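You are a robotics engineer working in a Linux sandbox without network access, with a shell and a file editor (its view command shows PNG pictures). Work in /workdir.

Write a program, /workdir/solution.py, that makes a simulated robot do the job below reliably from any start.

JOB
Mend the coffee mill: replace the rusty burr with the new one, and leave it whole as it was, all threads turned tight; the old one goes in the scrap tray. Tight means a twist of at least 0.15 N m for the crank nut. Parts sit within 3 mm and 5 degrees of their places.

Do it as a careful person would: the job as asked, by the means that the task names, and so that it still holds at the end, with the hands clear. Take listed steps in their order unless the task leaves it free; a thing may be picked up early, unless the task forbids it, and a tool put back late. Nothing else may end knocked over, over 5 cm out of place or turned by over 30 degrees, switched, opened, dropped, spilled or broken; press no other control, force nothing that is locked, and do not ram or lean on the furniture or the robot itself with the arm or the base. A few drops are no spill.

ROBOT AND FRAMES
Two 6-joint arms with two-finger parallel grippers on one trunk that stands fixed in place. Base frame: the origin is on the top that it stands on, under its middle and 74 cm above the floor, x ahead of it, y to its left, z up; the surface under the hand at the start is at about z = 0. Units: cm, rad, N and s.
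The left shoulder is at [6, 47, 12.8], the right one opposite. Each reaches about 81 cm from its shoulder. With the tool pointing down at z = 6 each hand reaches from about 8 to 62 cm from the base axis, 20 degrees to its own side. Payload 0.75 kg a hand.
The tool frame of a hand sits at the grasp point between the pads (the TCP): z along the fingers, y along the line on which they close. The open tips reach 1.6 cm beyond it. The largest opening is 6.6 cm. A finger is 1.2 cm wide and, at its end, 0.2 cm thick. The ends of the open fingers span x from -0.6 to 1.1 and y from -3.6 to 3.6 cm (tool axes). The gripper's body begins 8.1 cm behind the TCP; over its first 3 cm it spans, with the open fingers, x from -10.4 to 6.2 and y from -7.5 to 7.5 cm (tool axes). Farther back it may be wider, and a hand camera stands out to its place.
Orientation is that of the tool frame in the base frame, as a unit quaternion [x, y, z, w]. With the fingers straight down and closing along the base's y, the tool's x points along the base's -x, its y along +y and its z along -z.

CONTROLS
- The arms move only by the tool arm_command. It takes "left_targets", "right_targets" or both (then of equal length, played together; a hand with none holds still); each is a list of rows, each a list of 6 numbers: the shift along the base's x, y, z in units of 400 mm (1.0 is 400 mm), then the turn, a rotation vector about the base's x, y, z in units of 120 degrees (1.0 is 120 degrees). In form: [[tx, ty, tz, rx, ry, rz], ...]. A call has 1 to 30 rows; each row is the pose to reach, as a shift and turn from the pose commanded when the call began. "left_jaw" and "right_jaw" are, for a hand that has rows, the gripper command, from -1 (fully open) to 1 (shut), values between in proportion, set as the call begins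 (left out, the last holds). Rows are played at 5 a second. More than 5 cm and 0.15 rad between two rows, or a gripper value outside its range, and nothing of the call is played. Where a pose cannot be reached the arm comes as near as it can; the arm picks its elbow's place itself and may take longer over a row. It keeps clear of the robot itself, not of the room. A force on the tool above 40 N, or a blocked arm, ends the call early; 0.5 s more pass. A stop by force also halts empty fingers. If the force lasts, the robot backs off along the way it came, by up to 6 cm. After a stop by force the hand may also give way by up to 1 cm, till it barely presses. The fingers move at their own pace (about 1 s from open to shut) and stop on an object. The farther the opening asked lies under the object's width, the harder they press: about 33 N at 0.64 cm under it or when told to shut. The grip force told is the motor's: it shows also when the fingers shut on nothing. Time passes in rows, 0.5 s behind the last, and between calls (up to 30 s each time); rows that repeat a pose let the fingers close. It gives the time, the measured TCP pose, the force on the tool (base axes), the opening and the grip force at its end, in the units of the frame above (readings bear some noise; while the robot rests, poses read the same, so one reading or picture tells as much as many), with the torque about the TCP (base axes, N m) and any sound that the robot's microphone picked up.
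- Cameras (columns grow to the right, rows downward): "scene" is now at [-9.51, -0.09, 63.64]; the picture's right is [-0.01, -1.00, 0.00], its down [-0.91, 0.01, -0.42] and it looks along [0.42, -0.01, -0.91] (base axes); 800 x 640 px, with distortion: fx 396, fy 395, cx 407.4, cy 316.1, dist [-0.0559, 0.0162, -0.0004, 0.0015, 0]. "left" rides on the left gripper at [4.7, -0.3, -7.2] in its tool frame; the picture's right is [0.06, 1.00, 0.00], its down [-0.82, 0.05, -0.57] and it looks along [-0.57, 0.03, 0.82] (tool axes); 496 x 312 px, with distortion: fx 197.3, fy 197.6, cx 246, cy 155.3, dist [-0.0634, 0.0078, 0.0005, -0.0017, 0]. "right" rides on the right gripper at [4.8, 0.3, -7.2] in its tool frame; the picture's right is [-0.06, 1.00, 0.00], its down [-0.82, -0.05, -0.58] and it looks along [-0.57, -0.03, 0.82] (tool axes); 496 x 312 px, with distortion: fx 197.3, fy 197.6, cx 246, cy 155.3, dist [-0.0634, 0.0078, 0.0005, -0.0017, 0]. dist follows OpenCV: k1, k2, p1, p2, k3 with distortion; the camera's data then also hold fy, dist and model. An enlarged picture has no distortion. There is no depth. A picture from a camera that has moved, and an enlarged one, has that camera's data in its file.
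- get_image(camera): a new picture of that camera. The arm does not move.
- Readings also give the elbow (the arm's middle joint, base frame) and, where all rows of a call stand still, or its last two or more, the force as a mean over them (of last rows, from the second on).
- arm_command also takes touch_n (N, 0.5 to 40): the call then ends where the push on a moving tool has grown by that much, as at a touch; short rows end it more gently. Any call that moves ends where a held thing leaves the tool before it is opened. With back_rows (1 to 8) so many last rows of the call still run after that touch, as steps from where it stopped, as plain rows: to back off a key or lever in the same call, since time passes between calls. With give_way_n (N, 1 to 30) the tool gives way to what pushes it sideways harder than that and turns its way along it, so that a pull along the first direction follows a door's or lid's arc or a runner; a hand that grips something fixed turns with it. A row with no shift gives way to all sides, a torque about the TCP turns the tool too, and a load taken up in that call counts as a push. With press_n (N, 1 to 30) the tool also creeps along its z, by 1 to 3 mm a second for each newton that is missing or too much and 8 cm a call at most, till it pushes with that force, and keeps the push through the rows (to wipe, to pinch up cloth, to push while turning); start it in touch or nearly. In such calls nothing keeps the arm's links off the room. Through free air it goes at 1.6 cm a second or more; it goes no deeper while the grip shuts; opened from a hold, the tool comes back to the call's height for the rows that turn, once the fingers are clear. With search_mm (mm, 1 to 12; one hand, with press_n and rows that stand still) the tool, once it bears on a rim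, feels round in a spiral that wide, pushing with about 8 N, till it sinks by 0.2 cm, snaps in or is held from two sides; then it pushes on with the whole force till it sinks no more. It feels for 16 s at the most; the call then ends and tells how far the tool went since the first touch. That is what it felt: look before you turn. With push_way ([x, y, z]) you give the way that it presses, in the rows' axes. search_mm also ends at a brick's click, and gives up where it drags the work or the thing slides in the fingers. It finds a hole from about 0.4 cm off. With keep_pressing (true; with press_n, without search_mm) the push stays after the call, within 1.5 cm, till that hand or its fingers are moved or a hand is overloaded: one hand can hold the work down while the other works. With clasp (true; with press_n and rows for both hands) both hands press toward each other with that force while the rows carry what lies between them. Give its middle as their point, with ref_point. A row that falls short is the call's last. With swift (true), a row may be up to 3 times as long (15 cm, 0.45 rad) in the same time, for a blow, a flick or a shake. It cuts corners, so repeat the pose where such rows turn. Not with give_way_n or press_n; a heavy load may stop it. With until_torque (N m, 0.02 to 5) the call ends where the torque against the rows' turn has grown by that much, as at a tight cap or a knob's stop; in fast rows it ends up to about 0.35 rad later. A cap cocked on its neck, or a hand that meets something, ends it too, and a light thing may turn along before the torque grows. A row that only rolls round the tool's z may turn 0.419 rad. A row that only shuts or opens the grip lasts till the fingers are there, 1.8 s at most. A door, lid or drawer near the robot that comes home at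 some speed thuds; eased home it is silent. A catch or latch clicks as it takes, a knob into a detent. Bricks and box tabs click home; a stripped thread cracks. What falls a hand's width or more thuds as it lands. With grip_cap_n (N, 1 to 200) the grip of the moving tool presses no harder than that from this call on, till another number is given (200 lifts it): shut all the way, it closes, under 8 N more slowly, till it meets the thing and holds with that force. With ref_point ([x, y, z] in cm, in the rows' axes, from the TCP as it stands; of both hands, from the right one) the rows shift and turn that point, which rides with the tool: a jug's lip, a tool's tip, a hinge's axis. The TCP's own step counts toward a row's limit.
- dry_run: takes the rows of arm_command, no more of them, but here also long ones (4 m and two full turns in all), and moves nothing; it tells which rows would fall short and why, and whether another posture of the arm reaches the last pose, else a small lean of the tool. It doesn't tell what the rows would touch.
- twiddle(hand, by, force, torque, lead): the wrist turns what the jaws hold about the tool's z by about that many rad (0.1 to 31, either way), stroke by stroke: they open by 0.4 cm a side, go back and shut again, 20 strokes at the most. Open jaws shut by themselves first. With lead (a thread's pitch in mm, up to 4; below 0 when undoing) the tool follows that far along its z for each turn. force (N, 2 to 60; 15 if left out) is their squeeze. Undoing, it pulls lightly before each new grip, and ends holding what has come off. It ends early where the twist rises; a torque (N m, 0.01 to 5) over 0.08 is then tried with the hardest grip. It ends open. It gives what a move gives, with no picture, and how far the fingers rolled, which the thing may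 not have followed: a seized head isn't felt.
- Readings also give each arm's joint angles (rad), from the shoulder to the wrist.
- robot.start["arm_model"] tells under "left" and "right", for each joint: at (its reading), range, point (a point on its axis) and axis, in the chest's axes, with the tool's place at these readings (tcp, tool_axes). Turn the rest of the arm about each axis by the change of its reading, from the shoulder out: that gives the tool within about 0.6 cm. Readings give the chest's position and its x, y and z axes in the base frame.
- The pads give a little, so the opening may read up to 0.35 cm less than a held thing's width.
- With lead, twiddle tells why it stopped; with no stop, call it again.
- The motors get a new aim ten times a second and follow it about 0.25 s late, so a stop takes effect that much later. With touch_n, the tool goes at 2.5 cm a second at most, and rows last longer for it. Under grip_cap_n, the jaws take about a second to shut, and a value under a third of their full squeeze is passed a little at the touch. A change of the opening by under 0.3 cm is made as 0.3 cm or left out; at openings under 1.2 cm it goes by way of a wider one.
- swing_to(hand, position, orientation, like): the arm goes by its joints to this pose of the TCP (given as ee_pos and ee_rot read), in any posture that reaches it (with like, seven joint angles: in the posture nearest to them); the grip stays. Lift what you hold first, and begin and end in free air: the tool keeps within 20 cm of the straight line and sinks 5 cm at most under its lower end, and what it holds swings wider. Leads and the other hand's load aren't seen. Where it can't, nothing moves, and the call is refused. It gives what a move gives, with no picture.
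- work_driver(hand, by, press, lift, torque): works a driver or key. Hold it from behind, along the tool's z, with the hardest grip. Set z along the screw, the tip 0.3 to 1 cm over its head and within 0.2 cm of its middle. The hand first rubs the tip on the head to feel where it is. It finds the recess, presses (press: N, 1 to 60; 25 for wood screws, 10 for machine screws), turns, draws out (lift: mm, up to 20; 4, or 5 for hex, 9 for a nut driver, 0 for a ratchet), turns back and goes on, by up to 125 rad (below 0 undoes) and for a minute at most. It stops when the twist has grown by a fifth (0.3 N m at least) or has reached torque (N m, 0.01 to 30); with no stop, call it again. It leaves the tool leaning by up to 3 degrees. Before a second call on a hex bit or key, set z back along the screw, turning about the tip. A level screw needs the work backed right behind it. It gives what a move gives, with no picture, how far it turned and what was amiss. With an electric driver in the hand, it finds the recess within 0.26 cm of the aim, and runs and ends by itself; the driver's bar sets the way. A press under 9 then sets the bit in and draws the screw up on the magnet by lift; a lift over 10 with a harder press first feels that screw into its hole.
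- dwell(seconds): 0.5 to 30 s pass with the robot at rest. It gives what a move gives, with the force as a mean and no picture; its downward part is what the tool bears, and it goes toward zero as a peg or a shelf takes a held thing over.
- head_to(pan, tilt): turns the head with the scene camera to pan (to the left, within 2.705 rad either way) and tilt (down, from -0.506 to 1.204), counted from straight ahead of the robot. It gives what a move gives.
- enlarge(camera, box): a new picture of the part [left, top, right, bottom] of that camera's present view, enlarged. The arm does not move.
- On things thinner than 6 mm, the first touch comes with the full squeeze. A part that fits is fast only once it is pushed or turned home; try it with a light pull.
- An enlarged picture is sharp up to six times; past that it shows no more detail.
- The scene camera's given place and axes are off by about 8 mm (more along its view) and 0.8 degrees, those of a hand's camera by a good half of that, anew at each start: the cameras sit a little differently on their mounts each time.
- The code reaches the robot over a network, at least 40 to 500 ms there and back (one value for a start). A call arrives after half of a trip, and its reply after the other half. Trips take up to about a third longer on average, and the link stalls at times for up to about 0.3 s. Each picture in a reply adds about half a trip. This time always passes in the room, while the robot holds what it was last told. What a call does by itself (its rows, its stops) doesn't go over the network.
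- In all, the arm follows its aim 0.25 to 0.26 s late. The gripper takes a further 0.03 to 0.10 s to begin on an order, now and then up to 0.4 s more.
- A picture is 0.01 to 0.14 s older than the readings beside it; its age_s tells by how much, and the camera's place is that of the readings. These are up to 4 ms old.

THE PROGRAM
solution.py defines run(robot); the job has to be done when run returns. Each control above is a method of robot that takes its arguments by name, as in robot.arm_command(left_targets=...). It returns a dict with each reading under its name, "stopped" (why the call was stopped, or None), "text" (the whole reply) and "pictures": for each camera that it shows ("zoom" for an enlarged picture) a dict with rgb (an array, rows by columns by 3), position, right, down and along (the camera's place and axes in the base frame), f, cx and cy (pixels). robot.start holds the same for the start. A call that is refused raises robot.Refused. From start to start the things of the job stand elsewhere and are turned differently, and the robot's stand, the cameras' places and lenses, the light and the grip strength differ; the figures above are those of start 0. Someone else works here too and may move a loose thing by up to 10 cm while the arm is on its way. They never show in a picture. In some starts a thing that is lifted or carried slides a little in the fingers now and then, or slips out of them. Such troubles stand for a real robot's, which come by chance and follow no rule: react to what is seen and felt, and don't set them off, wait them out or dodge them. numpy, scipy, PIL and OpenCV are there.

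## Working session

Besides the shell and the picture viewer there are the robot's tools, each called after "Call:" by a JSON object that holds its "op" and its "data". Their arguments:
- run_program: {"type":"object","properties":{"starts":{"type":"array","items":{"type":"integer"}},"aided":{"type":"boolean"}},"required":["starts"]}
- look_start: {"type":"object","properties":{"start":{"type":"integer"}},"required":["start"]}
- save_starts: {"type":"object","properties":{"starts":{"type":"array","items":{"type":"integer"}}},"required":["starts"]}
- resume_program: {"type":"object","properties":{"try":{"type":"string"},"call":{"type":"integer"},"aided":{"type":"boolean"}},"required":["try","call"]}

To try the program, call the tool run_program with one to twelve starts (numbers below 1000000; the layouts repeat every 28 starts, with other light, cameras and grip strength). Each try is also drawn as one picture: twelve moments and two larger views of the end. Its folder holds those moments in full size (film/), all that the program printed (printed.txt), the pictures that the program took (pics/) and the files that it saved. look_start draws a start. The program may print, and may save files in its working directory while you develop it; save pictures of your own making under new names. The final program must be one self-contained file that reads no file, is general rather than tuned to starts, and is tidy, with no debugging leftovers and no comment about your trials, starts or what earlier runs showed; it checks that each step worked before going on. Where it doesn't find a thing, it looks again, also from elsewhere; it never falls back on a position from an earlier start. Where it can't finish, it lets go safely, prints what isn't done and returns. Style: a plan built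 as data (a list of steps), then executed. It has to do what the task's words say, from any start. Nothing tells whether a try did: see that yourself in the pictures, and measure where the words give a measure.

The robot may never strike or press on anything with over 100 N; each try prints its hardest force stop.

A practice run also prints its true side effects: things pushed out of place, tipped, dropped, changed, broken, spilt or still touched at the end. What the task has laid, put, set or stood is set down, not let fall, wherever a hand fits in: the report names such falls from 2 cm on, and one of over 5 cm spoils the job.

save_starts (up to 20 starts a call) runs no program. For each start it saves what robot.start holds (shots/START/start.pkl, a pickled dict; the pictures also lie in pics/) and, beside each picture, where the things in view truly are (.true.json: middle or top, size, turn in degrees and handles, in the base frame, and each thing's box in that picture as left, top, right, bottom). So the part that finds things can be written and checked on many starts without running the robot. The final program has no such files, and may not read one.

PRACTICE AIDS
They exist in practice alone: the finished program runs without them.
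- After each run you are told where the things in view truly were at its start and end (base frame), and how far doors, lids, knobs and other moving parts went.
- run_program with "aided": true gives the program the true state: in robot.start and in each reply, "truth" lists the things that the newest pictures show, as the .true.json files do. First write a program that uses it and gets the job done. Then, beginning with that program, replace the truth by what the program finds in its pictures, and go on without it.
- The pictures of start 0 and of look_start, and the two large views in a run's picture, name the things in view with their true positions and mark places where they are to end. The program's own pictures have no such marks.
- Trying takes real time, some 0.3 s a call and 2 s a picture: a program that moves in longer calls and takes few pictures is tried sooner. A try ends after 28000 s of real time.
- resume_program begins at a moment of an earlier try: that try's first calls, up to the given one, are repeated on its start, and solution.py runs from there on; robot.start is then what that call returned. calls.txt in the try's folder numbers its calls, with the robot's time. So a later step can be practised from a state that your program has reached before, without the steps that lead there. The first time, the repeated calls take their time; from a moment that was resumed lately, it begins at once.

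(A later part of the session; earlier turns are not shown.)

```bash
cd /workdir; python3 -c "
import json,pickle
for s in range(28):
    d=json.load(open(f'shots/{s}/pics/000_scene.true.json'))
    st=pickle.load(open(f'shots/{s}/start.pkl','rb'))
    print(s, st['head pan, tilt'], st['pictures']['scene']['position'], st['pictures']['scene']['f'], st['pictures']['left']['f'], st['pictures']['left']['rgb'].shape)
    for t in d['things']:
        if 'centre' in t: print('    ',t['name'],t['centre'],t['size'],t['yaw'],t['tilt'],t['foot_top_z'])
" > layouts.txt; head -60 layouts.txt; for n in 'coffee mill' 'new burr' 'mill crank' 'scrap tray' 'spares tray' 'setting ring' 'crank nut'; do grep "$n" layouts.txt | cat -n; done; grep -v '^ ' layouts.txt; cut -c1-16 layouts.txt | sort | uniq -c | sort -rn | head -15; python3 -c "import cv2,scipy,numpy;print(cv2.__version__,scipy.__version__,numpy.__version__)"
```

```text
0 [-0.014, 1.138] [-9.51 -0.09 63.64] 396.0 197.3 (312, 496, 3)
     coffee mill [14.5, -5.0, 8.6] [13.2, 13.2, 17.1] 90.0 0 [0.0, 17.1]
     new burr [22.8, -38.3, 1.9] [3.8, 3.8, 3.0] 80.0 0 [0.4, 3.4]
     bean hopper [14.5, -5.0, 10.1] [8.8, 8.8, 5.6] 90.0 0 [7.3, 12.9]
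     setting ring [14.5, -5.0, 14.0] [3.8, 3.8, 1.0] 90.0 0 [13.5, 14.5]
     mill crank [14.5, -2.8, 16.0] [6.9, 2.4, 3.1] 90.0 0 [14.5, 17.6]
     crank nut [14.5, -5.0, 16.7] [2.6, 2.6, 1.7] 90.0 0 [15.9, 17.6]
     rusty burr [14.5, -5.0, 8.8] [3.8, 3.8, 3.0] 90.0 0 [7.3, 10.3]
     scrap tray [25.3, 27.7, 1.3] [13.0, 13.0, 2.6] 75.0 0 [0.0, 2.6]
     spares tray [25.5, -38.5, 0.8] [13.0, 13.0, 1.6] 99.0 0 [0.0, 1.6]
1 [-0.209, 0.995] [-8.6  -1.56 64.64] 328.7 197.3 (312, 496, 3)
     coffee mill [14.5, -5.0, 8.6] [13.2, 13.2, 17.1] 90.0 0 [0.0, 17.1]
     new burr [20.1, -49.4, 1.5] [3.8, 3.8, 3.0] -177.0 0 [0.0, 3.0]
     bean hopper [14.5, -5.0, 10.1] [8.8, 8.8, 5.6] 90.0 0 [7.3, 12.9]
     setting ring [14.5, -5.0, 14.0] [3.8, 3.8, 1.0] 90.0 0 [13.5, 14.5]
     mill crank [14.5, -2.8, 16.0] [6.9, 2.4, 3.1] 90.0 0 [14.5, 17.6]
     crank nut [14.5, -5.0, 16.7] [2.6, 2.6, 1.7] 90.0 0 [15.9, 17.6]
     rusty burr [14.5, -5.0, 8.8] [3.8, 3.8, 3.0] 90.0 0 [7.3, 10.3]
     scrap tray [30.0, 26.9, 1.3] [13.0, 13.0, 2.6] 94.0 0 [0.0, 2.6]
     spares tray [20.7, -34.4, 0.8] [13.0, 13.0, 1.6] 109.0 0 [0.0, 1.6]
2 [0.302, 1.051] [-9.16  2.13 64.22] 378.0 197.3 (312, 496, 3)
     coffee mill [19.5, 5.0, 8.6] [13.2, 13.2, 17.1] 90.0 0 [0.0, 17.1]
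     new burr [37.1, -25.0, 1.9] [3.8, 3.8, 3.0] 11.0 0 [0.4, 3.4]
     bean hopper [19.5, 5.0, 10.1] [8.8, 8.8, 5.6] 90.0 0 [7.3, 12.9]
     setting ring [19.5, 5.0, 14.0] [3.8, 3.8, 1.0] 90.0 0 [13.5, 14.5]
     mill crank [19.5, 7.2, 16.0] [6.9, 2.4, 3.1] 90.0 0 [14.5, 17.6]
     crank nut [19.5, 5.0, 16.7] [2.6, 2.6, 1.7] 90.0 0 [15.9, 17.6]
     rusty burr [19.5, 5.0, 8.8] [3.8, 3.8, 3.0] 90.0 0 [7.3, 10.3]
     scrap tray [23.8, 38.8, 1.3] [13.0, 13.0, 2.6] 126.0 0 [0.0, 2.6]
     spares tray [33.5, -22.4, 0.8] [13.0, 13.0, 1.6] 87.0 0 [0.0, 1.6]
3 [0.227, 1.098] [-9.38  1.54 63.89] 379.4 197.3 (312, 496, 3)
     coffee mill [19.5, 5.0, 8.6] [13.2, 13.2, 17.1] 90.0 0 [0.0, 17.1]
     new burr [36.1, -28.7, 1.5] [3.8, 3.8, 3.0] 145.0 0 [0.0, 3.0]
     bean hopper [19.5, 5.0, 10.1] [8.8, 8.8, 5.6] 90.0 0 [7.3, 12.9]
     setting ring [19.5, 5.0, 14.0] [3.8, 3.8, 1.0] 90.0 0 [13.5, 14.5]
     mill crank [19.5, 7.2, 16.0] [6.9, 2.4, 3.1] 90.0 0 [14.5, 17.6]
     crank nut [19.5, 5.0, 16.7] [2.6, 2.6, 1.7] 90.0 0 [15.9, 17.6]
     rusty burr [19.5, 5.0, 8.8] [3.8, 3.8, 3.0] 90.0 0 [7.3, 10.3]
     scrap tray [23.4, 38.1, 1.3] [13.0, 13.0, 2.6] 84.0 0 [0.0, 2.6]
     spares tray [20.8, -26.8, 0.8] [13.0, 13.0, 1.6] 74.0 0 [0.0, 1.6]
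4 [-0.01, 1.023] [-8.63 -0.08 64.43] 449.7 197.3 (312, 496, 3)
     coffee mill [14.5, 5.0, 8.6] [13.2, 13.2, 17.1] 90.0 0 [0.0, 17.1]
     new burr [21.5, -34.6, 1.9] [3.8, 3.8, 3.0] -39.0 0 [0.4, 3.4]
     bean hopper [14.5, 5.0, 10.1] [8.8, 8.8, 5.6] 90.0 0 [7.3, 12.9]
     setting ring [14.5, 5.0, 14.0] [3.8, 3.8, 1.0] 90.0 0 [13.5, 14.5]
     mill crank [14.5, 7.2, 16.0] [6.9, 2.4, 3.1] 90.0 0 [14.5, 17.6]
     crank nut [14.5, 5.0, 16.7] [2.6, 2.6, 1.7] 90.0 0 [15.9, 17.6]
     rusty burr [14.5, 5.0, 8.8] [3.8, 3.8, 3.0] 90.0 0 [7.3, 10.3]
     scrap tray [29.6, 33.6, 1.3] [13.0, 13.0, 2.6] 81.0 0 [0.0, 2.6]
     spares tray [19.8, -30.1, 0.8] [13.0, 13.0, 1.6] 83.0 0 [0.0, 1.6]
5 [0.08, 0.932] [-8.03  0.64 65.13] 406.7 197.3 (312, 496, 3)
     coffee mill [19.5, 0.0, 8.6] [13.2, 13.2, 17.1] 90.0 0 [0.0, 17.1]
     new burr [35.2, -36.5, 1.5] [3.8, 3.8, 3.0] 168.0 0 [0.0, 3.0]
     bean hopper [19.5, 0.0, 10.1] [8.8, 8.8, 5.6] 90.0 0 [7.3, 12.9]
     setting ring [19.5, 0.0, 14.0] [3.8, 3.8, 1.0] 90.0 0 [13.5, 14.5]
     mill crank [19.5, 2.2, 16.0] [6.9, 2.4, 3.1] 90.0 0 [14.5, 17.6]
     crank nut [19.5, 0.0, 16.7] [2.6, 2.6, 1.7] 90.0 0 [15.9, 17.6]
     rusty burr [19.5, 0.0, 8.8] [3.8, 3.8, 3.0] 90.0 0 [7.3, 10.3]
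     scrap tray [24.3, 35.3, 1.3] [13.0, 13.0, 2.6] 104.0 0 [0.0, 2.6]
     spares tray [24.0, -28.7, 0.8] [13.0, 13.0, 1.6] 89.0 0 [0.0, 1.6]
     1	     coffee mill [14.5, -5.0, 8.6] [13.2, 13.2, 17.1] 90.0 0 [0.0, 17.1]
     2	     coffee mill [14.5, -5.0, 8.6] [13.2, 13.2, 17.1] 90.0 0 [0.0, 17.1]
     3	     coffee mill [19.5, 5.0, 8.6] [13.2, 13.2, 17.1] 90.0 0 [0.0, 17.1]
     4	     coffee mill [19.5, 5.0, 8.6] [13.2, 13.2, 17.1] 90.0 0 [0.0, 17.1]
     5	     coffee mill [14.5, 5.0, 8.6] [13.2, 13.2, 17.1] 90.0 0 [0.0, 17.1]
     6	     coffee mill [19.5, 0.0, 8.6] [13.2, 13.2, 17.1] 90.0 0 [0.0, 17.1]
     7	     coffee mill [14.5, -5.0, 8.6] [13.2, 13.2, 17.1] 90.0 0 [0.0, 17.1]
     8	     coffee mill [19.5, 5.0, 8.6] [13.2, 13.2, 17.1] 90.0 0 [0.0, 17.1]
     9	     coffee mill [19.5, 0.0, 8.6] [13.2, 13.2, 17.1] 90.0 0 [0.0, 17.1]
    10	     coffee mill [14.5, 5.0, 8.6] [13.2, 13.2, 17.1] 90.0 0 [0.0, 17.1]
    11	     coffee mill [14.5, 0.0, 8.6] [13.2, 13.2, 17.1] 90.0 0 [0.0, 17.1]
    12	     coffee mill [19.5, 0.0, 8.6] [13.2, 13.2, 17.1] 90.0 0 [0.0, 17.1]
    13	     coffee mill [14.5, 5.0, 8.6] [13.2, 13.2, 17.1] 90.0 0 [0.0, 17.1]
    14	     coffee mill [14.5, 5.0, 8.6] [13.2, 13.2, 17.1] 90.0 0 [0.0, 17.1]
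    15	     coffee mill [14.5, 0.0, 8.6] [13.2, 13.2, 17.1] 90.0 0 [0.0, 17.1]
    16	     coffee mill [14.5, 0.0, 8.6] [13.2, 13.2, 17.1] 90.0 0 [0.0, 17.1]
    17	     coffee mill [14.5, 5.0, 8.6] [13.2, 13.2, 17.1] 90.0 0 [0.0, 17.1]
    18	     coffee mill [19.5, 0.0, 8.6] [13.2, 13.2, 17.1] 90.0 0 [0.0, 17.1]
    19	     coffee mill [24.5, 5.0, 8.6] [13.2, 13.2, 17.1] 90.0 0 [0.0, 17.1]
    20	     coffee mill [14.5, 5.0, 8.6] [13.2, 13.2, 17.1] 90.0 0 [0.0, 17.1]
    21	     coffee mill [19.5, 0.0, 8.6] [13.2, 13.2, 17.1] 90.0 0 [0.0, 17.1]
    22	     coffee mill [19.5, 5.0, 8.6] [13.2, 13.2, 17.1] 90.0 0 [0.0, 17.1]
    23	     coffee mill [14.5, 5.0, 8.6] [13.2, 13.2, 17.1] 90.0 0 [0.0, 17.1]
    24	     coffee mill [14.5, -5.0, 8.6] [13.2, 13.2, 17.1] 90.0 0 [0.0, 17.1]
    25	     coffee mill [14.5, -5.0, 8.6] [13.2, 13.2, 17.1] 90.0 0 [0.0, 17.1]
    26	     coffee mill [14.5, -5.0, 8.6] [13.2, 13.2, 17.1] 90.0 0 [0.0, 17.1]
    27	     coffee mill [19.5, 0.0, 8.6] [13.2, 13.2, 17.1] 90.0 0 [0.0, 17.1]
    28	     coffee mill [19.5, 0.0, 8.6] [13.2, 13.2, 17.1] 90.0 0 [0.0, 17.1]
     1	     new burr [22.8, -38.3, 1.9] [3.8, 3.8, 3.0] 80.0 0 [0.4, 3.4]
     2	     new burr [20.1, -49.4, 1.5] [3.8, 3.8, 3.0] -177.0 0 [0.0, 3.0]
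     3	     new burr [37.1, -25.0, 1.9] [3.8, 3.8, 3.0] 11.0 0 [0.4, 3.4]
     4	     new burr [36.1, -28.7, 1.5] [3.8, 3.8, 3.0] 145.0 0 [0.0, 3.0]
     5	     new burr [21.5, -34.6, 1.9] [3.8, 3.8, 3.0] -39.0 0 [0.4, 3.4]
     6	     new burr [35.2, -36.5, 1.5] [3.8, 3.8, 3.0] 168.0 0 [0.0, 3.0]
     7	     new burr [24.7, -33.9, 1.9] [3.8, 3.8, 3.0] -116.0 0 [0.4, 3.4]
     8	     new burr [27.2, -31.0, 1.9] [3.8, 3.8, 3.0] -1.0 0 [0.4, 3.4]
     9	     new burr [35.3, -37.5, 1.5] [3.8, 3.8, 3.0] -159.0 0 [0.0, 3.0]
    10	     new burr [17.2, -35.6, 1.5] [3.8, 3.8, 3.0] 176.0 0 [0.0, 3.0]
    11	     new burr [21.8, -28.6, 1.9] [3.8, 3.8, 3.0] -88.0 0 [0.4, 3.4]
    12	     new burr [22.3, -41.5, 1.5] [3.8, 3.8, 3.0] -150.0 0 [0.0, 3.0]
    13	     new burr [30.2, -19.6, 1.5] [3.8, 3.8, 3.0] 62.0 0 [0.0, 3.0]
    14	     new burr [34.0, -21.2, 1.5] [3.8, 3.8, 3.0] -8.0 0 [0.0, 3.0]
    15	     new burr [22.8, -31.7, 1.9] [3.8, 3.8, 3.0] -110.0 0 [0.4, 3.4]
    16	     new burr [14.2, -33.5, 1.9] [3.8, 3.8, 3.0] -18.0 0 [0.4, 3.4]
    17	     new burr [24.8, -29.0, 1.9] [3.8, 3.8, 3.0] -71.0 0 [0.4, 3.4]
    18	     new burr [29.6, -30.9, 1.9] [3.8, 3.8, 3.0] 174.0 0 [0.4, 3.4]
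    19	     new burr [31.0, -26.4, 1.9] [3.8, 3.8, 3.0] 32.0 0 [0.4, 3.4]
    20	     new burr [15.9, -27.7, 1.9] [3.8, 3.8, 3.0] 169.0 0 [0.4, 3.4]
    21	     new burr [33.2, -25.1, 1.5] [3.8, 3.8, 3.0] 124.0 0 [0.0, 3.0]
    22	     new burr [26.7, -20.6, 1.9] [3.8, 3.8, 3.0] -50.0 0 [0.4, 3.4]
    23	     new burr [18.6, -26.5, 1.9] [3.8, 3.8, 3.0] -119.0 0 [0.4, 3.4]
    24	     new burr [26.3, -37.0, 1.9] [3.8, 3.8, 3.0] 141.0 0 [0.4, 3.4]
    25	     new burr [24.9, -35.8, 1.9] [3.8, 3.8, 3.0] -132.0 0 [0.4, 3.4]
    26	     new burr [18.4, -32.6, 1.9] [3.8, 3.8, 3.0] -175.0 0 [0.4, 3.4]
    27	     new burr [24.1, -33.4, 1.9] [3.8, 3.8, 3.0] 78.0 0 [0.4, 3.4]
    28	     new burr [35.2, -42.1, 1.5] [3.8, 3.8, 3.0] -63.0 0 [0.0, 3.0]
     1	     mill crank [14.5, -2.8, 16.0] [6.9, 2.4, 3.1] 90.0 0 [14.5, 17.6]
     2	     mill crank [14.5, -2.8, 16.0] [6.9, 2.4, 3.1] 90.0 0 [14.5, 17.6]
     3	     mill crank [19.5, 7.2, 16.0] [6.9, 2.4, 3.1] 90.0 0 [14.5, 17.6]
     4	     mill crank [19.5, 7.2, 16.0] [6.9, 2.4, 3.1] 90.0 0 [14.5, 17.6]
     5	     mill crank [14.5, 7.2, 16.0] [6.9, 2.4, 3.1] 90.0 0 [14.5, 17.6]
     6	     mill crank [19.5, 2.2, 16.0] [6.9, 2.4, 3.1] 90.0 0 [14.5, 17.6]
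     7	     mill crank [14.5, -2.8, 16.0] [6.9, 2.4, 3.1] 90.0 0 [14.5, 17.6]
     8	     mill crank [19.5, 7.2, 16.0] [6.9, 2.4, 3.1] 90.0 0 [14.5, 17.6]
     9	     mill crank [19.5, 2.2, 16.0] [6.9, 2.4, 3.1] 90.0 0 [14.5, 17.6]
    10	     mill crank [14.5, 7.2, 16.0] [6.9, 2.4, 3.1] 90.0 0 [14.5, 17.6]
    11	     mill crank [14.5, 2.2, 16.0] [6.9, 2.4, 3.1] 90.0 0 [14.5, 17.6]
    12	     mill crank [19.5, 2.2, 16.0] [6.9, 2.4, 3.1] 90.0 0 [14.5, 17.6]
    13	     mill crank [14.5, 7.2, 16.0] [6.9, 2.4, 3.1] 90.0 0 [14.5, 17.6]
    14	     mill crank [14.5, 7.2, 16.0] [6.9, 2.4, 3.1] 90.0 0 [14.5, 17.6]
    15	     mill crank [14.5, 2.2, 16.0] [6.9, 2.4, 3.1] 90.0 0 [14.5, 17.6]
    16	     mill crank [14.5, 2.2, 16.0] [6.9, 2.4, 3.1] 90.0 0 [14.5, 17.6]
    17	     mill crank [14.5, 7.2, 16.0] [6.9, 2.4, 3.1] 90.0 0 [14.5, 17.6]
    18	     mill crank [19.5, 2.2, 16.0] [6.9, 2.4, 3.1] 90.0 0 [14.5, 17.6]
    19	     mill crank [24.5, 7.2, 16.0] [6.9, 2.4, 3.1] 90.0 0 [14.5, 17.6]
    20	     mill crank [14.5, 7.2, 16.0] [6.9, 2.4, 3.1] 90.0 0 [14.5, 17.6]
    21	     mill crank [19.5, 2.2, 16.0] [6.9, 2.4, 3.1] 90.0 0 [14.5, 17.6]
    22	     mill crank [19.5, 7.2, 16.0] [6.9, 2.4, 3.1] 90.0 0 [14.5, 17.6]
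    23	     mill crank [14.5, 7.2, 16.0] [6.9, 2.4, 3.1] 90.0 0 [14.5, 17.6]
    24	     mill crank [14.5, -2.8, 16.0] [6.9, 2.4, 3.1] 90.0 0 [14.5, 17.6]
    25	     mill crank [14.5, -2.8, 16.0] [6.9, 2.4, 3.1] 90.0 0 [14.5, 17.6]
    26	     mill crank [14.5, -2.8, 16.0] [6.9, 2.4, 3.1] 90.0 0 [14.5, 17.6]
    27	     mill crank [19.5, 2.2, 16.0] [6.9, 2.4, 3.1] 90.0 0 [14.5, 17.6]
    28	     mill crank [19.5, 2.2, 16.0] [6.9, 2.4, 3.1] 90.0 0 [14.5, 17.6]
     1	     scrap tray [25.3, 27.7, 1.3] [13.0, 13.0, 2.6] 75.0 0 [0.0, 2.6]
     2	     scrap tray [30.0, 26.9, 1.3] [13.0, 13.0, 2.6] 94.0 0 [0.0, 2.6]
     3	     scrap tray [23.8, 38.8, 1.3] [13.0, 13.0, 2.6] 126.0 0 [0.0, 2.6]
     4	     scrap tray [23.4, 38.1, 1.3] [13.0, 13.0, 2.6] 84.0 0 [0.0, 2.6]
     5	     scrap tray [29.6, 33.6, 1.3] [13.0, 13.0, 2.6] 81.0 0 [0.0, 2.6]
     6	     scrap tray [24.3, 35.3, 1.3] [13.0, 13.0, 2.6] 104.0 0 [0.0, 2.6]
     7	     scrap tray [15.3, 25.5, 1.3] [13.0, 13.0, 2.6] 86.0 0 [0.0, 2.6]
     8	     scrap tray [18.9, 33.6, 1.3] [13.0, 13.0, 2.6] 118.0 0 [0.0, 2.6]
     9	     scrap tray [33.1, 29.5, 1.3] [13.0, 13.0, 2.6] 81.0 0 [0.0, 2.6]
    10	     scrap tray [25.8, 35.6, 1.3] [13.0, 13.0, 2.6] 81.0 0 [0.0, 2.6]
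    11	     scrap tray [19.5, 29.4, 1.3] [13.0, 13.0, 2.6] 78.0 0 [0.0, 2.6]
    12	     scrap tray [33.2, 30.6, 1.3] [13.0, 13.0, 2.6] 91.0 0 [0.0, 2.6]
    13	     scrap tray [25.0, 39.4, 1.3] [13.0, 13.0, 2.6] 124.0 0 [0.0, 2.6]
    14	     scrap tray [25.0, 39.5, 1.3] [13.0, 13.0, 2.6] 66.0 0 [0.0, 2.6]
    15	     scrap tray [25.0, 31.3, 1.3] [13.0, 13.0, 2.6] 86.0 0 [0.0, 2.6]
    16	     scrap tray [24.2, 33.9, 1.3] [13.0, 13.0, 2.6] 66.0 0 [0.0, 2.6]
    17	     scrap tray [28.0, 34.4, 1.3] [13.0, 13.0, 2.6] 91.0 0 [0.0, 2.6]
    18	     scrap tray [26.6, 29.1, 1.3] [13.0, 13.0, 2.6] 115.0 0 [0.0, 2.6]
    19	     scrap tray [24.3, 36.3, 1.3] [13.0, 13.0, 2.6] 73.0 0 [0.0, 2.6]
    20	     scrap tray [26.4, 34.5, 1.3] [13.0, 13.0, 2.6] 112.0 0 [0.0, 2.6]
    21	     scrap tray [25.2, 30.9, 1.3] [13.0, 13.0, 2.6] 92.0 0 [0.0, 2.6]
    22	     scrap tray [28.0, 34.1, 1.3] [13.0, 13.0, 2.6] 124.0 0 [0.0, 2.6]
    23	     scrap tray [21.7, 31.8, 1.3] [13.0, 13.0, 2.6] 98.0 0 [0.0, 2.6]
    24	     scrap tray [15.4, 29.7, 1.3] [13.0, 13.0, 2.6] 66.0 0 [0.0, 2.6]
    25	     scrap tray [16.6, 23.4, 1.3] [13.0, 13.0, 2.6] 104.0 0 [0.0, 2.6]
    26	     scrap tray [17.9, 27.6, 1.3] [13.0, 13.0, 2.6] 69.0 0 [0.0, 2.6]
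    27	     scrap tray [31.6, 33.6, 1.3] [13.0, 13.0, 2.6] 63.0 0 [0.0, 2.6]
    28	     scrap tray [20.4, 31.5, 1.3] [13.0, 13.0, 2.6] 94.0 0 [0.0, 2.6]
     1	     spares tray [25.5, -38.5, 0.8] [13.0, 13.0, 1.6] 99.0 0 [0.0, 1.6]
     2	     spares tray [20.7, -34.4, 0.8] [13.0, 13.0, 1.6] 109.0 0 [0.0, 1.6]
     3	     spares tray [33.5, -22.4, 0.8] [13.0, 13.0, 1.6] 87.0 0 [0.0, 1.6]
     4	     spares tray [20.8, -26.8, 0.8] [13.0, 13.0, 1.6] 74.0 0 [0.0, 1.6]
     5	     spares tray [19.8, -30.1, 0.8] [13.0, 13.0, 1.6] 83.0 0 [0.0, 1.6]
     6	     spares tray [24.0, -28.7, 0.8] [13.0, 13.0, 1.6] 89.0 0 [0.0, 1.6]
     7	     spares tray [26.9, -37.0, 0.8] [13.0, 13.0, 1.6] 116.0 0 [0.0, 1.6]
     8	     spares tray [30.2, -28.0, 0.8] [13.0, 13.0, 1.6] 88.0 0 [0.0, 1.6]
     9	     spares tray [21.3, -30.2, 0.8] [13.0, 13.0, 1.6] 84.0 0 [0.0, 1.6]
    10	     spares tray [19.9, -24.8, 0.8] [13.0, 13.0, 1.6] 81.0 0 [0.0, 1.6]
    11	     spares tray [17.6, -29.3, 0.8] [13.0, 13.0, 1.6] 106.0 0 [0.0, 1.6]
    12	     spares tray [22.9, -32.2, 0.8] [13.0, 13.0, 1.6] 64.0 0 [0.0, 1.6]
    13	     spares tray [14.6, -29.4, 0.8] [13.0, 13.0, 1.6] 92.0 0 [0.0, 1.6]
    14	     spares tray [14.0, -26.3, 0.8] [13.0, 13.0, 1.6] 91.0 0 [0.0, 1.6]
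    15	     spares tray [18.8, -29.1, 0.8] [13.0, 13.0, 1.6] 115.0 0 [0.0, 1.6]
    16	     spares tray [18.0, -32.0, 0.8] [13.0, 13.0, 1.6] 64.0 0 [0.0, 1.6]
    17	     spares tray [20.5, -29.0, 0.8] [13.0, 13.0, 1.6] 120.0 0 [0.0, 1.6]
    18	     spares tray [25.0, -33.8, 0.8] [13.0, 13.0, 1.6] 82.0 0 [0.0, 1.6]
    19	     spares tray [28.1, -29.5, 0.8] [13.0, 13.0, 1.6] 128.0 0 [0.0, 1.6]
    20	     spares tray [15.2, -24.9, 0.8] [13.0, 13.0, 1.6] 94.0 0 [0.0, 1.6]
    21	     spares tray [21.3, -31.1, 0.8] [13.0, 13.0, 1.6] 105.0 0 [0.0, 1.6]
    22	     spares tray [23.7, -22.9, 0.8] [13.0, 13.0, 1.6] 99.0 0 [0.0, 1.6]
    23	     spares tray [16.3, -24.2, 0.8] [13.0, 13.0, 1.6] 94.0 0 [0.0, 1.6]
    24	     spares tray [28.0, -39.1, 0.8] [13.0, 13.0, 1.6] 120.0 0 [0.0, 1.6]
    25	     spares tray [27.3, -34.6, 0.8] [13.0, 13.0, 1.6] 91.0 0 [0.0, 1.6]
    26	     spares tray [22.5, -32.2, 0.8] [13.0, 13.0, 1.6] 88.0 0 [0.0, 1.6]
    27	     spares tray [22.4, -30.2, 0.8] [13.0, 13.0, 1.6] 82.0 0 [0.0, 1.6]
    28	     spares tray [26.7, -30.7, 0.8] [13.0, 13.0, 1.6] 94.0 0 [0.0, 1.6]
     1	     setting ring [14.5, -5.0, 14.0] [3.8, 3.8, 1.0] 90.0 0 [13.5, 14.5]
     2	     setting ring [14.5, -5.0, 14.0] [3.8, 3.8, 1.0] 90.0 0 [13.5, 14.5]
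     3	     setting ring [19.5, 5.0, 14.0] [3.8, 3.8, 1.0] 90.0 0 [13.5, 14.5]
     4	     setting ring [19.5, 5.0, 14.0] [3.8, 3.8, 1.0] 90.0 0 [13.5, 14.5]
     5	     setting ring [14.5, 5.0, 14.0] [3.8, 3.8, 1.0] 90.0 0 [13.5, 14.5]
     6	     setting ring [19.5, 0.0, 14.0] [3.8, 3.8, 1.0] 90.0 0 [13.5, 14.5]
     7	     setting ring [14.5, -5.0, 14.0] [3.8, 3.8, 1.0] 90.0 0 [13.5, 14.5]
     8	     setting ring [19.5, 5.0, 14.0] [3.8, 3.8, 1.0] 90.0 0 [13.5, 14.5]
     9	     setting ring [19.5, 0.0, 14.0] [3.8, 3.8, 1.0] 90.0 0 [13.5, 14.5]
    10	     setting ring [14.5, 5.0, 14.0] [3.8, 3.8, 1.0] 90.0 0 [13.5, 14.5]
    11	     setting ring [14.5, 0.0, 14.0] [3.8, 3.8, 1.0] 90.0 0 [13.5, 14.5]
    12	     setting ring [19.5, 0.0, 14.0] [3.8, 3.8, 1.0] 90.0 0 [13.5, 14.5]
    13	     setting ring [14.5, 5.0, 14.0] [3.8, 3.8, 1.0] 90.0 0 [13.5, 14.5]
    14	     setting ring [14.5, 5.0, 14.0] [3.8, 3.8, 1.0] 90.0 0 [13.5, 14.5]
    15	     setting ring [14.5, 0.0, 14.0] [3.8, 3.8, 1.0] 90.0 0 [13.5, 14.5]
    16	     setting ring [14.5, 0.0, 14.0] [3.8, 3.8, 1.0] 90.0 0 [13.5, 14.5]
    17	     setting ring [14.5, 5.0, 14.0] [3.8, 3.8, 1.0] 90.0 0 [13.5, 14.5]
    18	     setting ring [19.5, 0.0, 14.0] [3.8, 3.8, 1.0] 90.0 0 [13.5, 14.5]
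    19	     setting ring [24.5, 5.0, 14.0] [3.8, 3.8, 1.0] 90.0 0 [13.5, 14.5]
    20	     setting ring [14.5, 5.0, 14.0] [3.8, 3.8, 1.0] 90.0 0 [13.5, 14.5]
    21	     setting ring [19.5, 0.0, 14.0] [3.8, 3.8, 1.0] 90.0 0 [13.5, 14.5]
    22	     setting ring [19.5, 5.0, 14.0] [3.8, 3.8, 1.0] 90.0 0 [13.5, 14.5]
    23	     setting ring [14.5, 5.0, 14.0] [3.8, 3.8, 1.0] 90.0 0 [13.5, 14.5]
    24	     setting ring [14.5, -5.0, 14.0] [3.8, 3.8, 1.0] 90.0 0 [13.5, 14.5]
    25	     setting ring [14.5, -5.0, 14.0] [3.8, 3.8, 1.0] 90.0 0 [13.5, 14.5]
    26	     setting ring [14.5, -5.0, 14.0] [3.8, 3.8, 1.0] 90.0 0 [13.5, 14.5]
    27	     setting ring [19.5, 0.0, 14.0] [3.8, 3.8, 1.0] 90.0 0 [13.5, 14.5]
    28	     setting ring [19.5, 0.0, 14.0] [3.8, 3.8, 1.0] 90.0 0 [13.5, 14.5]
     1	     crank nut [14.5, -5.0, 16.7] [2.6, 2.6, 1.7] 90.0 0 [15.9, 17.6]
     2	     crank nut [14.5, -5.0, 16.7] [2.6, 2.6, 1.7] 90.0 0 [15.9, 17.6]
     3	     crank nut [19.5, 5.0, 16.7] [2.6, 2.6, 1.7] 90.0 0 [15.9, 17.6]
     4	     crank nut [19.5, 5.0, 16.7] [2.6, 2.6, 1.7] 90.0 0 [15.9, 17.6]
     5	     crank nut [14.5, 5.0, 16.7] [2.6, 2.6, 1.7] 90.0 0 [15.9, 17.6]
     6	     crank nut [19.5, 0.0, 16.7] [2.6, 2.6, 1.7] 90.0 0 [15.9, 17.6]
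     7	     crank nut [14.5, -5.0, 16.7] [2.6, 2.6, 1.7] 90.0 0 [15.9, 17.6]
     8	     crank nut [19.5, 5.0, 16.7] [2.6, 2.6, 1.7] 90.0 0 [15.9, 17.6]
     9	     crank nut [19.5, 0.0, 16.7] [2.6, 2.6, 1.7] 90.0 0 [15.9, 17.6]
    10	     crank nut [14.5, 5.0, 16.7] [2.6, 2.6, 1.7] 90.0 0 [15.9, 17.6]
    11	     crank nut [14.5, 0.0, 16.7] [2.6, 2.6, 1.7] 90.0 0 [15.9, 17.6]
    12	     crank nut [19.5, 0.0, 16.7] [2.6, 2.6, 1.7] 90.0 0 [15.9, 17.6]
    13	     crank nut [14.5, 5.0, 16.7] [2.6, 2.6, 1.7] 90.0 0 [15.9, 17.6]
    14	     crank nut [14.5, 5.0, 16.7] [2.6, 2.6, 1.7] 90.0 0 [15.9, 17.6]
    15	     crank nut [14.5, 0.0, 16.7] [2.6, 2.6, 1.7] 90.0 0 [15.9, 17.6]
    16	     crank nut [14.5, 0.0, 16.7] [2.6, 2.6, 1.7] 90.0 0 [15.9, 17.6]
    17	     crank nut [14.5, 5.0, 16.7] [2.6, 2.6, 1.7] 90.0 0 [15.9, 17.6]
    18	     crank nut [19.5, 0.0, 16.7] [2.6, 2.6, 1.7] 90.0 0 [15.9, 17.6]
    19	     crank nut [24.5, 5.0, 16.7] [2.6, 2.6, 1.7] 90.0 0 [15.9, 17.6]
    20	     crank nut [14.5, 5.0, 16.7] [2.6, 2.6, 1.7] 90.0 0 [15.9, 17.6]
    21	     crank nut [19.5, 0.0, 16.7] [2.6, 2.6, 1.7] 90.0 0 [15.9, 17.6]
    22	     crank nut [19.5, 5.0, 16.7] [2.6, 2.6, 1.7] 90.0 0 [15.9, 17.6]
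    23	     crank nut [14.5, 5.0, 16.7] [2.6, 2.6, 1.7] 90.0 0 [15.9, 17.6]
    24	     crank nut [14.5, -5.0, 16.7] [2.6, 2.6, 1.7] 90.0 0 [15.9, 17.6]
    25	     crank nut [14.5, -5.0, 16.7] [2.6, 2.6, 1.7] 90.0 0 [15.9, 17.6]
    26	     crank nut [14.5, -5.0, 16.7] [2.6, 2.6, 1.7] 90.0 0 [15.9, 17.6]
    27	     crank nut [19.5, 0.0, 16.7] [2.6, 2.6, 1.7] 90.0 0 [15.9, 17.6]
    28	     crank nut [19.5, 0.0, 16.7] [2.6, 2.6, 1.7] 90.0 0 [15.9, 17.6]
0 [-0.014, 1.138] [-9.51 -0.09 63.64] 396.0 197.3 (312, 496, 3)
1 [-0.209, 0.995] [-8.6  -1.56 64.64] 328.7 197.3 (312, 496, 3)
2 [0.302, 1.051] [-9.16  2.13 64.22] 378.0 197.3 (312, 496, 3)
3 [0.227, 1.098] [-9.38  1.54 63.89] 379.4 197.3 (312, 496, 3)
4 [-0.01, 1.023] [-8.63 -0.08 64.43] 449.7 197.3 (312, 496, 3)
5 [0.08, 0.932] [-8.03  0.64 65.13] 406.7 197.3 (312, 496, 3)
6 [-0.044, 1.145] [-9.58 -0.28 63.59] 416.9 197.3 (312, 496, 3)
7 [0.161, 1.066] [-9.05  1.12 64.11] 426.4 197.3 (312, 496, 3)
8 [-0.007, 1.145] [-9.580e+00 -4.000e-02  6.357e+01] 399.4 197.3 (312, 496, 3)
9 [0.084, 1.201] [-10.05   0.5   63.24] 347.0 197.3 (312, 496, 3)
10 [-0.119, 1.201] [-10.07  -0.71  63.24] 326.4 197.3 (312, 496, 3)
11 [-0.056, 1.101] [-9.24 -0.38 63.87] 410.4 197.3 (312, 496, 3)
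12 [0.255, 0.988] [-8.63  1.92 64.69] 335.9 197.3 (312, 496, 3)
13 [0.374, 1.197] [-10.41   2.19  63.26] 403.6 197.3 (312, 496, 3)
14 [-0.07, 1.194] [-9.99 -0.41 63.27] 345.7 197.3 (312, 496, 3)
15 [0.113, 1.201] [-10.07   0.68  63.24] 410.3 197.3 (312, 496, 3)
16 [-0.096, 0.963] [-8.24 -0.75 64.88] 339.9 197.3 (312, 496, 3)
17 [0.157, 1.056] [-8.97  1.11 64.19] 370.0 197.3 (312, 496, 3)
18 [0.267, 1.189] [-10.15   1.6   63.31] 336.4 197.3 (312, 496, 3)
19 [0.178, 1.182] [-9.97  1.09 63.35] 350.4 197.3 (312, 496, 3)
20 [0.145, 1.087] [-9.19  1.   63.97] 326.8 197.3 (312, 496, 3)
21 [0.117, 0.942] [-8.12  0.92 65.04] 442.7 197.3 (312, 496, 3)
22 [0.19, 1.162] [-9.83  1.19 63.46] 431.1 197.3 (312, 496, 3)
23 [0.04, 1.148] [-9.6   0.26 63.57] 355.2 197.3 (312, 496, 3)
24 [-0.009, 1.101] [-9.230e+00 -5.000e-02  6.387e+01] 377.4 197.3 (312, 496, 3)
25 [0.017, 1.08] [-9.06  0.12 64.02] 344.1 197.3 (312, 496, 3)
26 [0.065, 1.028] [-8.69  0.47 64.38] 424.5 197.3 (312, 496, 3)
27 [-0.082, 0.998] [-8.48 -0.62 64.6 ] 351.6 197.3 (312, 496, 3)
     28      spares tray
     28      setting rin
     28      scrap tray 
     28      rusty burr 
     28      mill crank 
     28      crank nut [
     28      coffee mill
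     28      bean hopper
     14      new burr [2
      9      new burr [3
      5      new burr [1
      1 9 [0.084, 1.201]
      1 8 [-0.007, 1.145
      1 7 [0.161, 1.066]
      1 6 [-0.044, 1.145
4.12.0 1.16.1 2.3.5
```

```bash
cd /workdir; mkdir -p v; cat > mont.py <<'E'
import sys,cv2,numpy as np
def mont(ims,cols,w=None,labels=None):
    if w: ims=[cv2.resize(i,(w,int(i.shape[0]*w/i.shape[1])),interpolation=cv2.INTER_AREA if w<i.shape[1] else cv2.INTER_CUBIC) for i in ims]
    H=max(i.shape[0] for i in ims);W=max(i.shape[1] for i in ims)
    rows=(len(ims)+cols-1)//cols
    o=np.zeros((rows*H,cols*W,3),np.uint8)
    for k,i in enumerate(ims):
        i=i.copy()
        if labels: cv2.putText(i,str(labels[k]),(4,16),0,0.5,(0,255,255),1)
        o[k//cols*H:k//cols*H+i.shape[0],k%cols*W:k%cols*W+i.shape[1]]=i
    return o
if __name__=='__main__':
    out,cols,w=sys.argv[1],int(sys.argv[2]),int(sys.argv[3])
    fs=sys.argv[4:]
    cv2.imwrite(out,mont([cv2.imread(f) for f in fs],cols,w,[f.split('/')[-1][:-4] if 'shots' not in f else f.split('/')[1] for f in fs]))
E
python3 mont.py v/a.png 4 480 shots/{2,3,4,5,6,7,8,9,10,11,12,13}/pics/000_scene.png
cat > solution.py <<'E'
import numpy as np
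def run(robot):
    r=robot.head_to(pan=0,tilt=1.2)
    print(r['text'])
    r=robot.get_image(camera='scene')
    print(r['text'])
    robot.enlarge(camera='scene',box=[370,240,510,380])
    robot.enlarge(camera='scene',box=[540,200,680,340])
    for p in (2.7,-2.7,1.5,-1.5):
        r=robot.head_to(pan=p,tilt=1.2)
        robot.get_image(camera='scene')
        robot.enlarge(camera='scene',box=[200,150,600,550])
E
```

```text
(no output)
```

View /workdir/v/a.png

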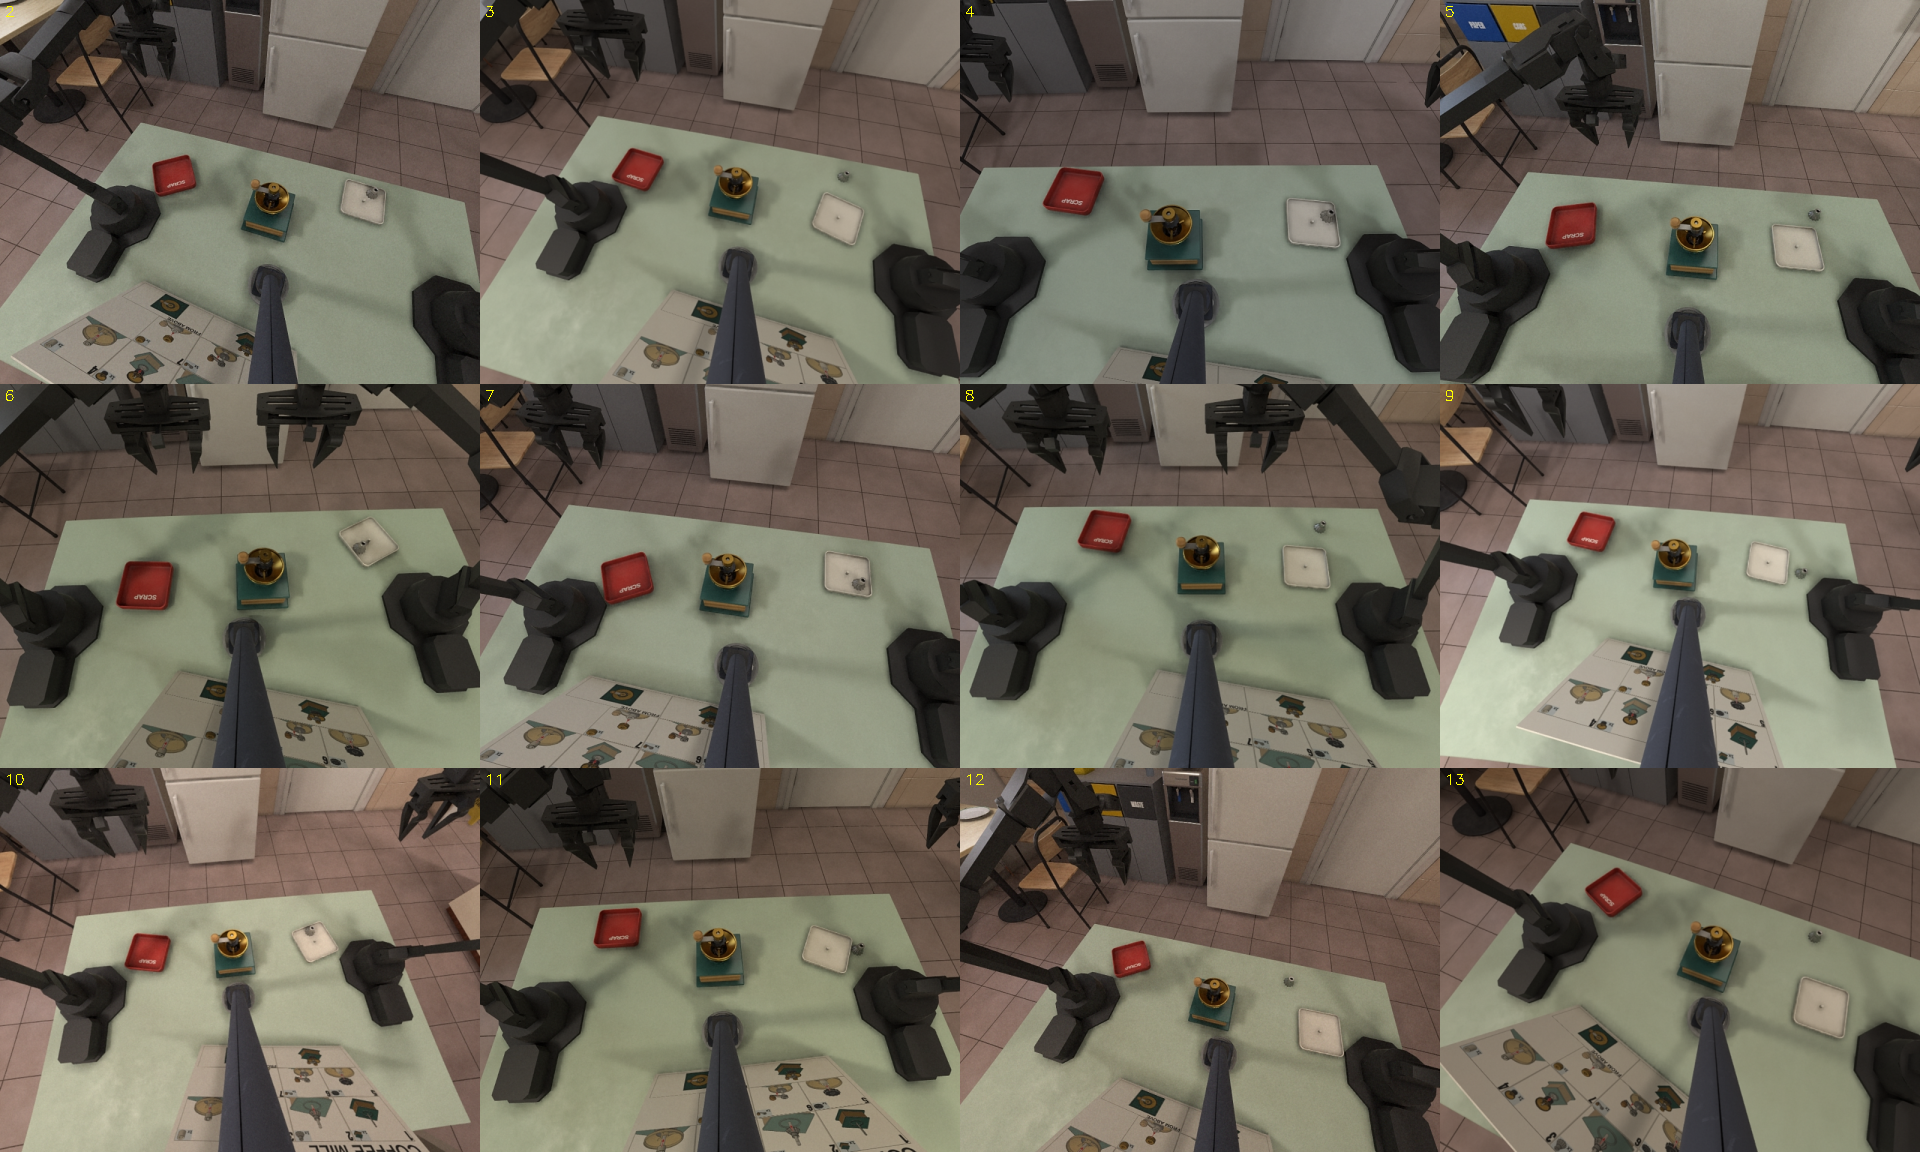

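Call:
{"op": "run_program", "data": {"starts": [0], "aided": true}}

```text
start 0: the program ran to its end; ended at 19 s after 16 calls; force stops 0; side effects: none; picture: runs/004_start0/film.png
truly, at the start (base frame, cm): coffee mill middle [14.5, -5.0, 8.6], turned 90.0 degrees; new burr middle [22.8, -38.3, 1.9], turned 80.0 degrees; bean hopper middle [14.5, -5.0, 10.1], turned 90.0 degrees; setting ring middle [14.5, -5.0, 14.0], turned 90.0 degrees; mill crank middle [14.5, -2.8, 16.0], turned 90.0 degrees; crank nut middle [14.5, -5.0, 16.7], turned 90.0 degrees; rusty burr middle [14.5, -5.0, 8.8], turned 90.0 degrees; scrap tray top [25.3, 27.7, 0.4], turned 75.0 degrees; scrap tray middle [25.3, 27.7, 1.3], turned 75.0 degrees; spares tray middle [25.5, -38.5, 0.8], turned 99.0 degrees
truly, at the end (base frame, cm): coffee mill middle [14.5, -5.0, 8.6], turned 90.0 degrees; new burr middle [22.8, -38.3, 1.9], turned 80.0 degrees; bean hopper middle [14.5, -5.0, 10.1], turned 90.0 degrees; setting ring middle [14.5, -5.0, 14.0], turned 90.0 degrees; mill crank middle [14.5, -2.8, 16.0], turned 90.0 degrees; crank nut middle [14.5, -5.0, 16.7], turned 90.0 degrees; rusty burr middle [14.5, -5.0, 8.8], turned 90.0 degrees; scrap tray top [25.3, 27.7, 0.4], turned 75.0 degrees; scrap tray middle [25.3, 27.7, 1.3], turned 75.0 degrees; spares tray middle [25.5, -38.5, 0.8], turned 99.0 degrees
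time_s: 1.2
left_ee_pos: [26.05, 12.81, 30.52]
left_ee_rot: [0.0, 1.0, 0.004, -0.003]
left_wrist_force: [1.8, -3.1, 2.9]
left_torque: [0.15, 0.02, 0.0]
left_opening: 6.6
left_gripper_force: 0.0
left_joint angles: [1.04, 0.183, 0.0, 1.073, 0.002, 1.895, 1.038]
left_elbow: [11.71, 37.2, 41.2]
right_ee_pos: [26.7, -11.39, 30.48]
right_ee_rot: [0.0, 1.0, -0.004, -0.003]
right_wrist_force: [-1.0, -1.0, -1.8]
right_torque: [0.07, -0.08, 0.02]
right_opening: 6.6
right_gripper_force: 0.2
right_joint angles: [1.044, 0.248, 0.0, 0.981, 0.002, 1.923, 1.042]
right_elbow: [12.6, -35.6, 40.4]
chest position: [-0.0, 0.0, 12.79]
chest axes: [[1.0, 0.0, 0.0], [0.0, 1.0, 0.0], [0.0, 0.0, 1.0]]
head pan, tilt: [0.0, 1.201]
taken
```

```bash
cd /workdir; ls -R runs/004_start0; cat runs/004_start0/calls.txt; cat runs/004_start0/pics/*zoom*.json | head -c 1500
```

```text
runs/004_start0:
calls.txt
film
film.png
pics
printed.txt
solution.py

runs/004_start0/film:
00_0s.png
01_1s.png
02_1s.png
03_5s.png
04_10s.png
05_10s.png
06_10s.png
07_10s.png
08_15s.png
09_18s.png
10_18s.png
11_19s.png

runs/004_start0/pics:
000_left.json
000_left.png
000_right.json
000_right.png
000_scene.json
000_scene.png
002_scene.json
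002_scene.png
003_zoom.json
003_zoom.png
004_zoom.json
004_zoom.png
006_scene.json
006_scene.png
007_zoom.json
007_zoom.png
010_scene.json
010_scene.png
011_zoom.json
011_zoom.png
013_scene.json
013_scene.png
014_zoom.json
014_zoom.png
016_scene.json
016_scene.png
017_zoom.json
017_zoom.png
1 1.2 s head_to
2 1.3 s get_image
3 1.6 s enlarge
4 1.8 s enlarge
5 4.9 s head_to
6 5.0 s get_image
7 5.3 s enlarge
8 10.2 s head_to
9 10.3 s get_image
10 10.6 s enlarge
11 14.6 s head_to
12 14.7 s get_image
13 15.0 s enlarge
14 18.2 s head_to
15 18.4 s get_image
16 18.6 s enlarge
{"position": [-10.03, -0.0, 63.24], "right": [-0.0004, -1.0, 0.0], "down": [-0.9323, 0.0003, -0.3618], "along": [0.3618, -0.0001, -0.9323], "f": 1797.6, "cx": 251.4, "cy": 347.7, "age_s": 0.033}{"position": [-10.03, -0.0, 63.24], "right": [-0.0004, -1.0, 0.0], "down": [-0.9323, 0.0003, -0.3618], "along": [0.3618, -0.0001, -0.9323], "f": 1761.8, "cx": -517.6, "cy": 530.6, "age_s": 0.039}{"position": [-21.39, 2.56, 63.24], "right": [0.4293, 0.9032, 0.0], "down": [0.8419, -0.4001, -0.3621], "along": [-0.327, 0.1554, -0.9322], "f": 613.7, "cx": 413.2, "cy": 264.2, "age_s": 0.037}{"position": [-21.39, -2.56, 63.25], "right": [-0.4294, 0.9031, 0.0], "down": [0.8416, 0.4001, -0.3627], "along": [-0.3276, -0.1557, -0.9319], "f": 613.7, "cx": 413.2, "cy": 264.2, "age_s": 0.048}{"position": [-15.57, 5.96, 63.25], "right": [0.9974, -0.0725, 0.0], "down": [-0.0675, -0.9292, -0.3633], "along": [0.0263, 0.3623, -0.9317], "f": 613.7, "cx": 413.2, "cy": 264.2, "age_s": 0.034}{"position": [-15.58, -5.97, 63.25], "right": [-0.9975, -0.0707, 0.0], "down": [-0.0659, 0.9292, -0.3636], "along": [0.0257, -0.3627, -0.9315], "f": 613.7, "cx": 413.2, "cy": 264.2, "age_s": 0.031}
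```

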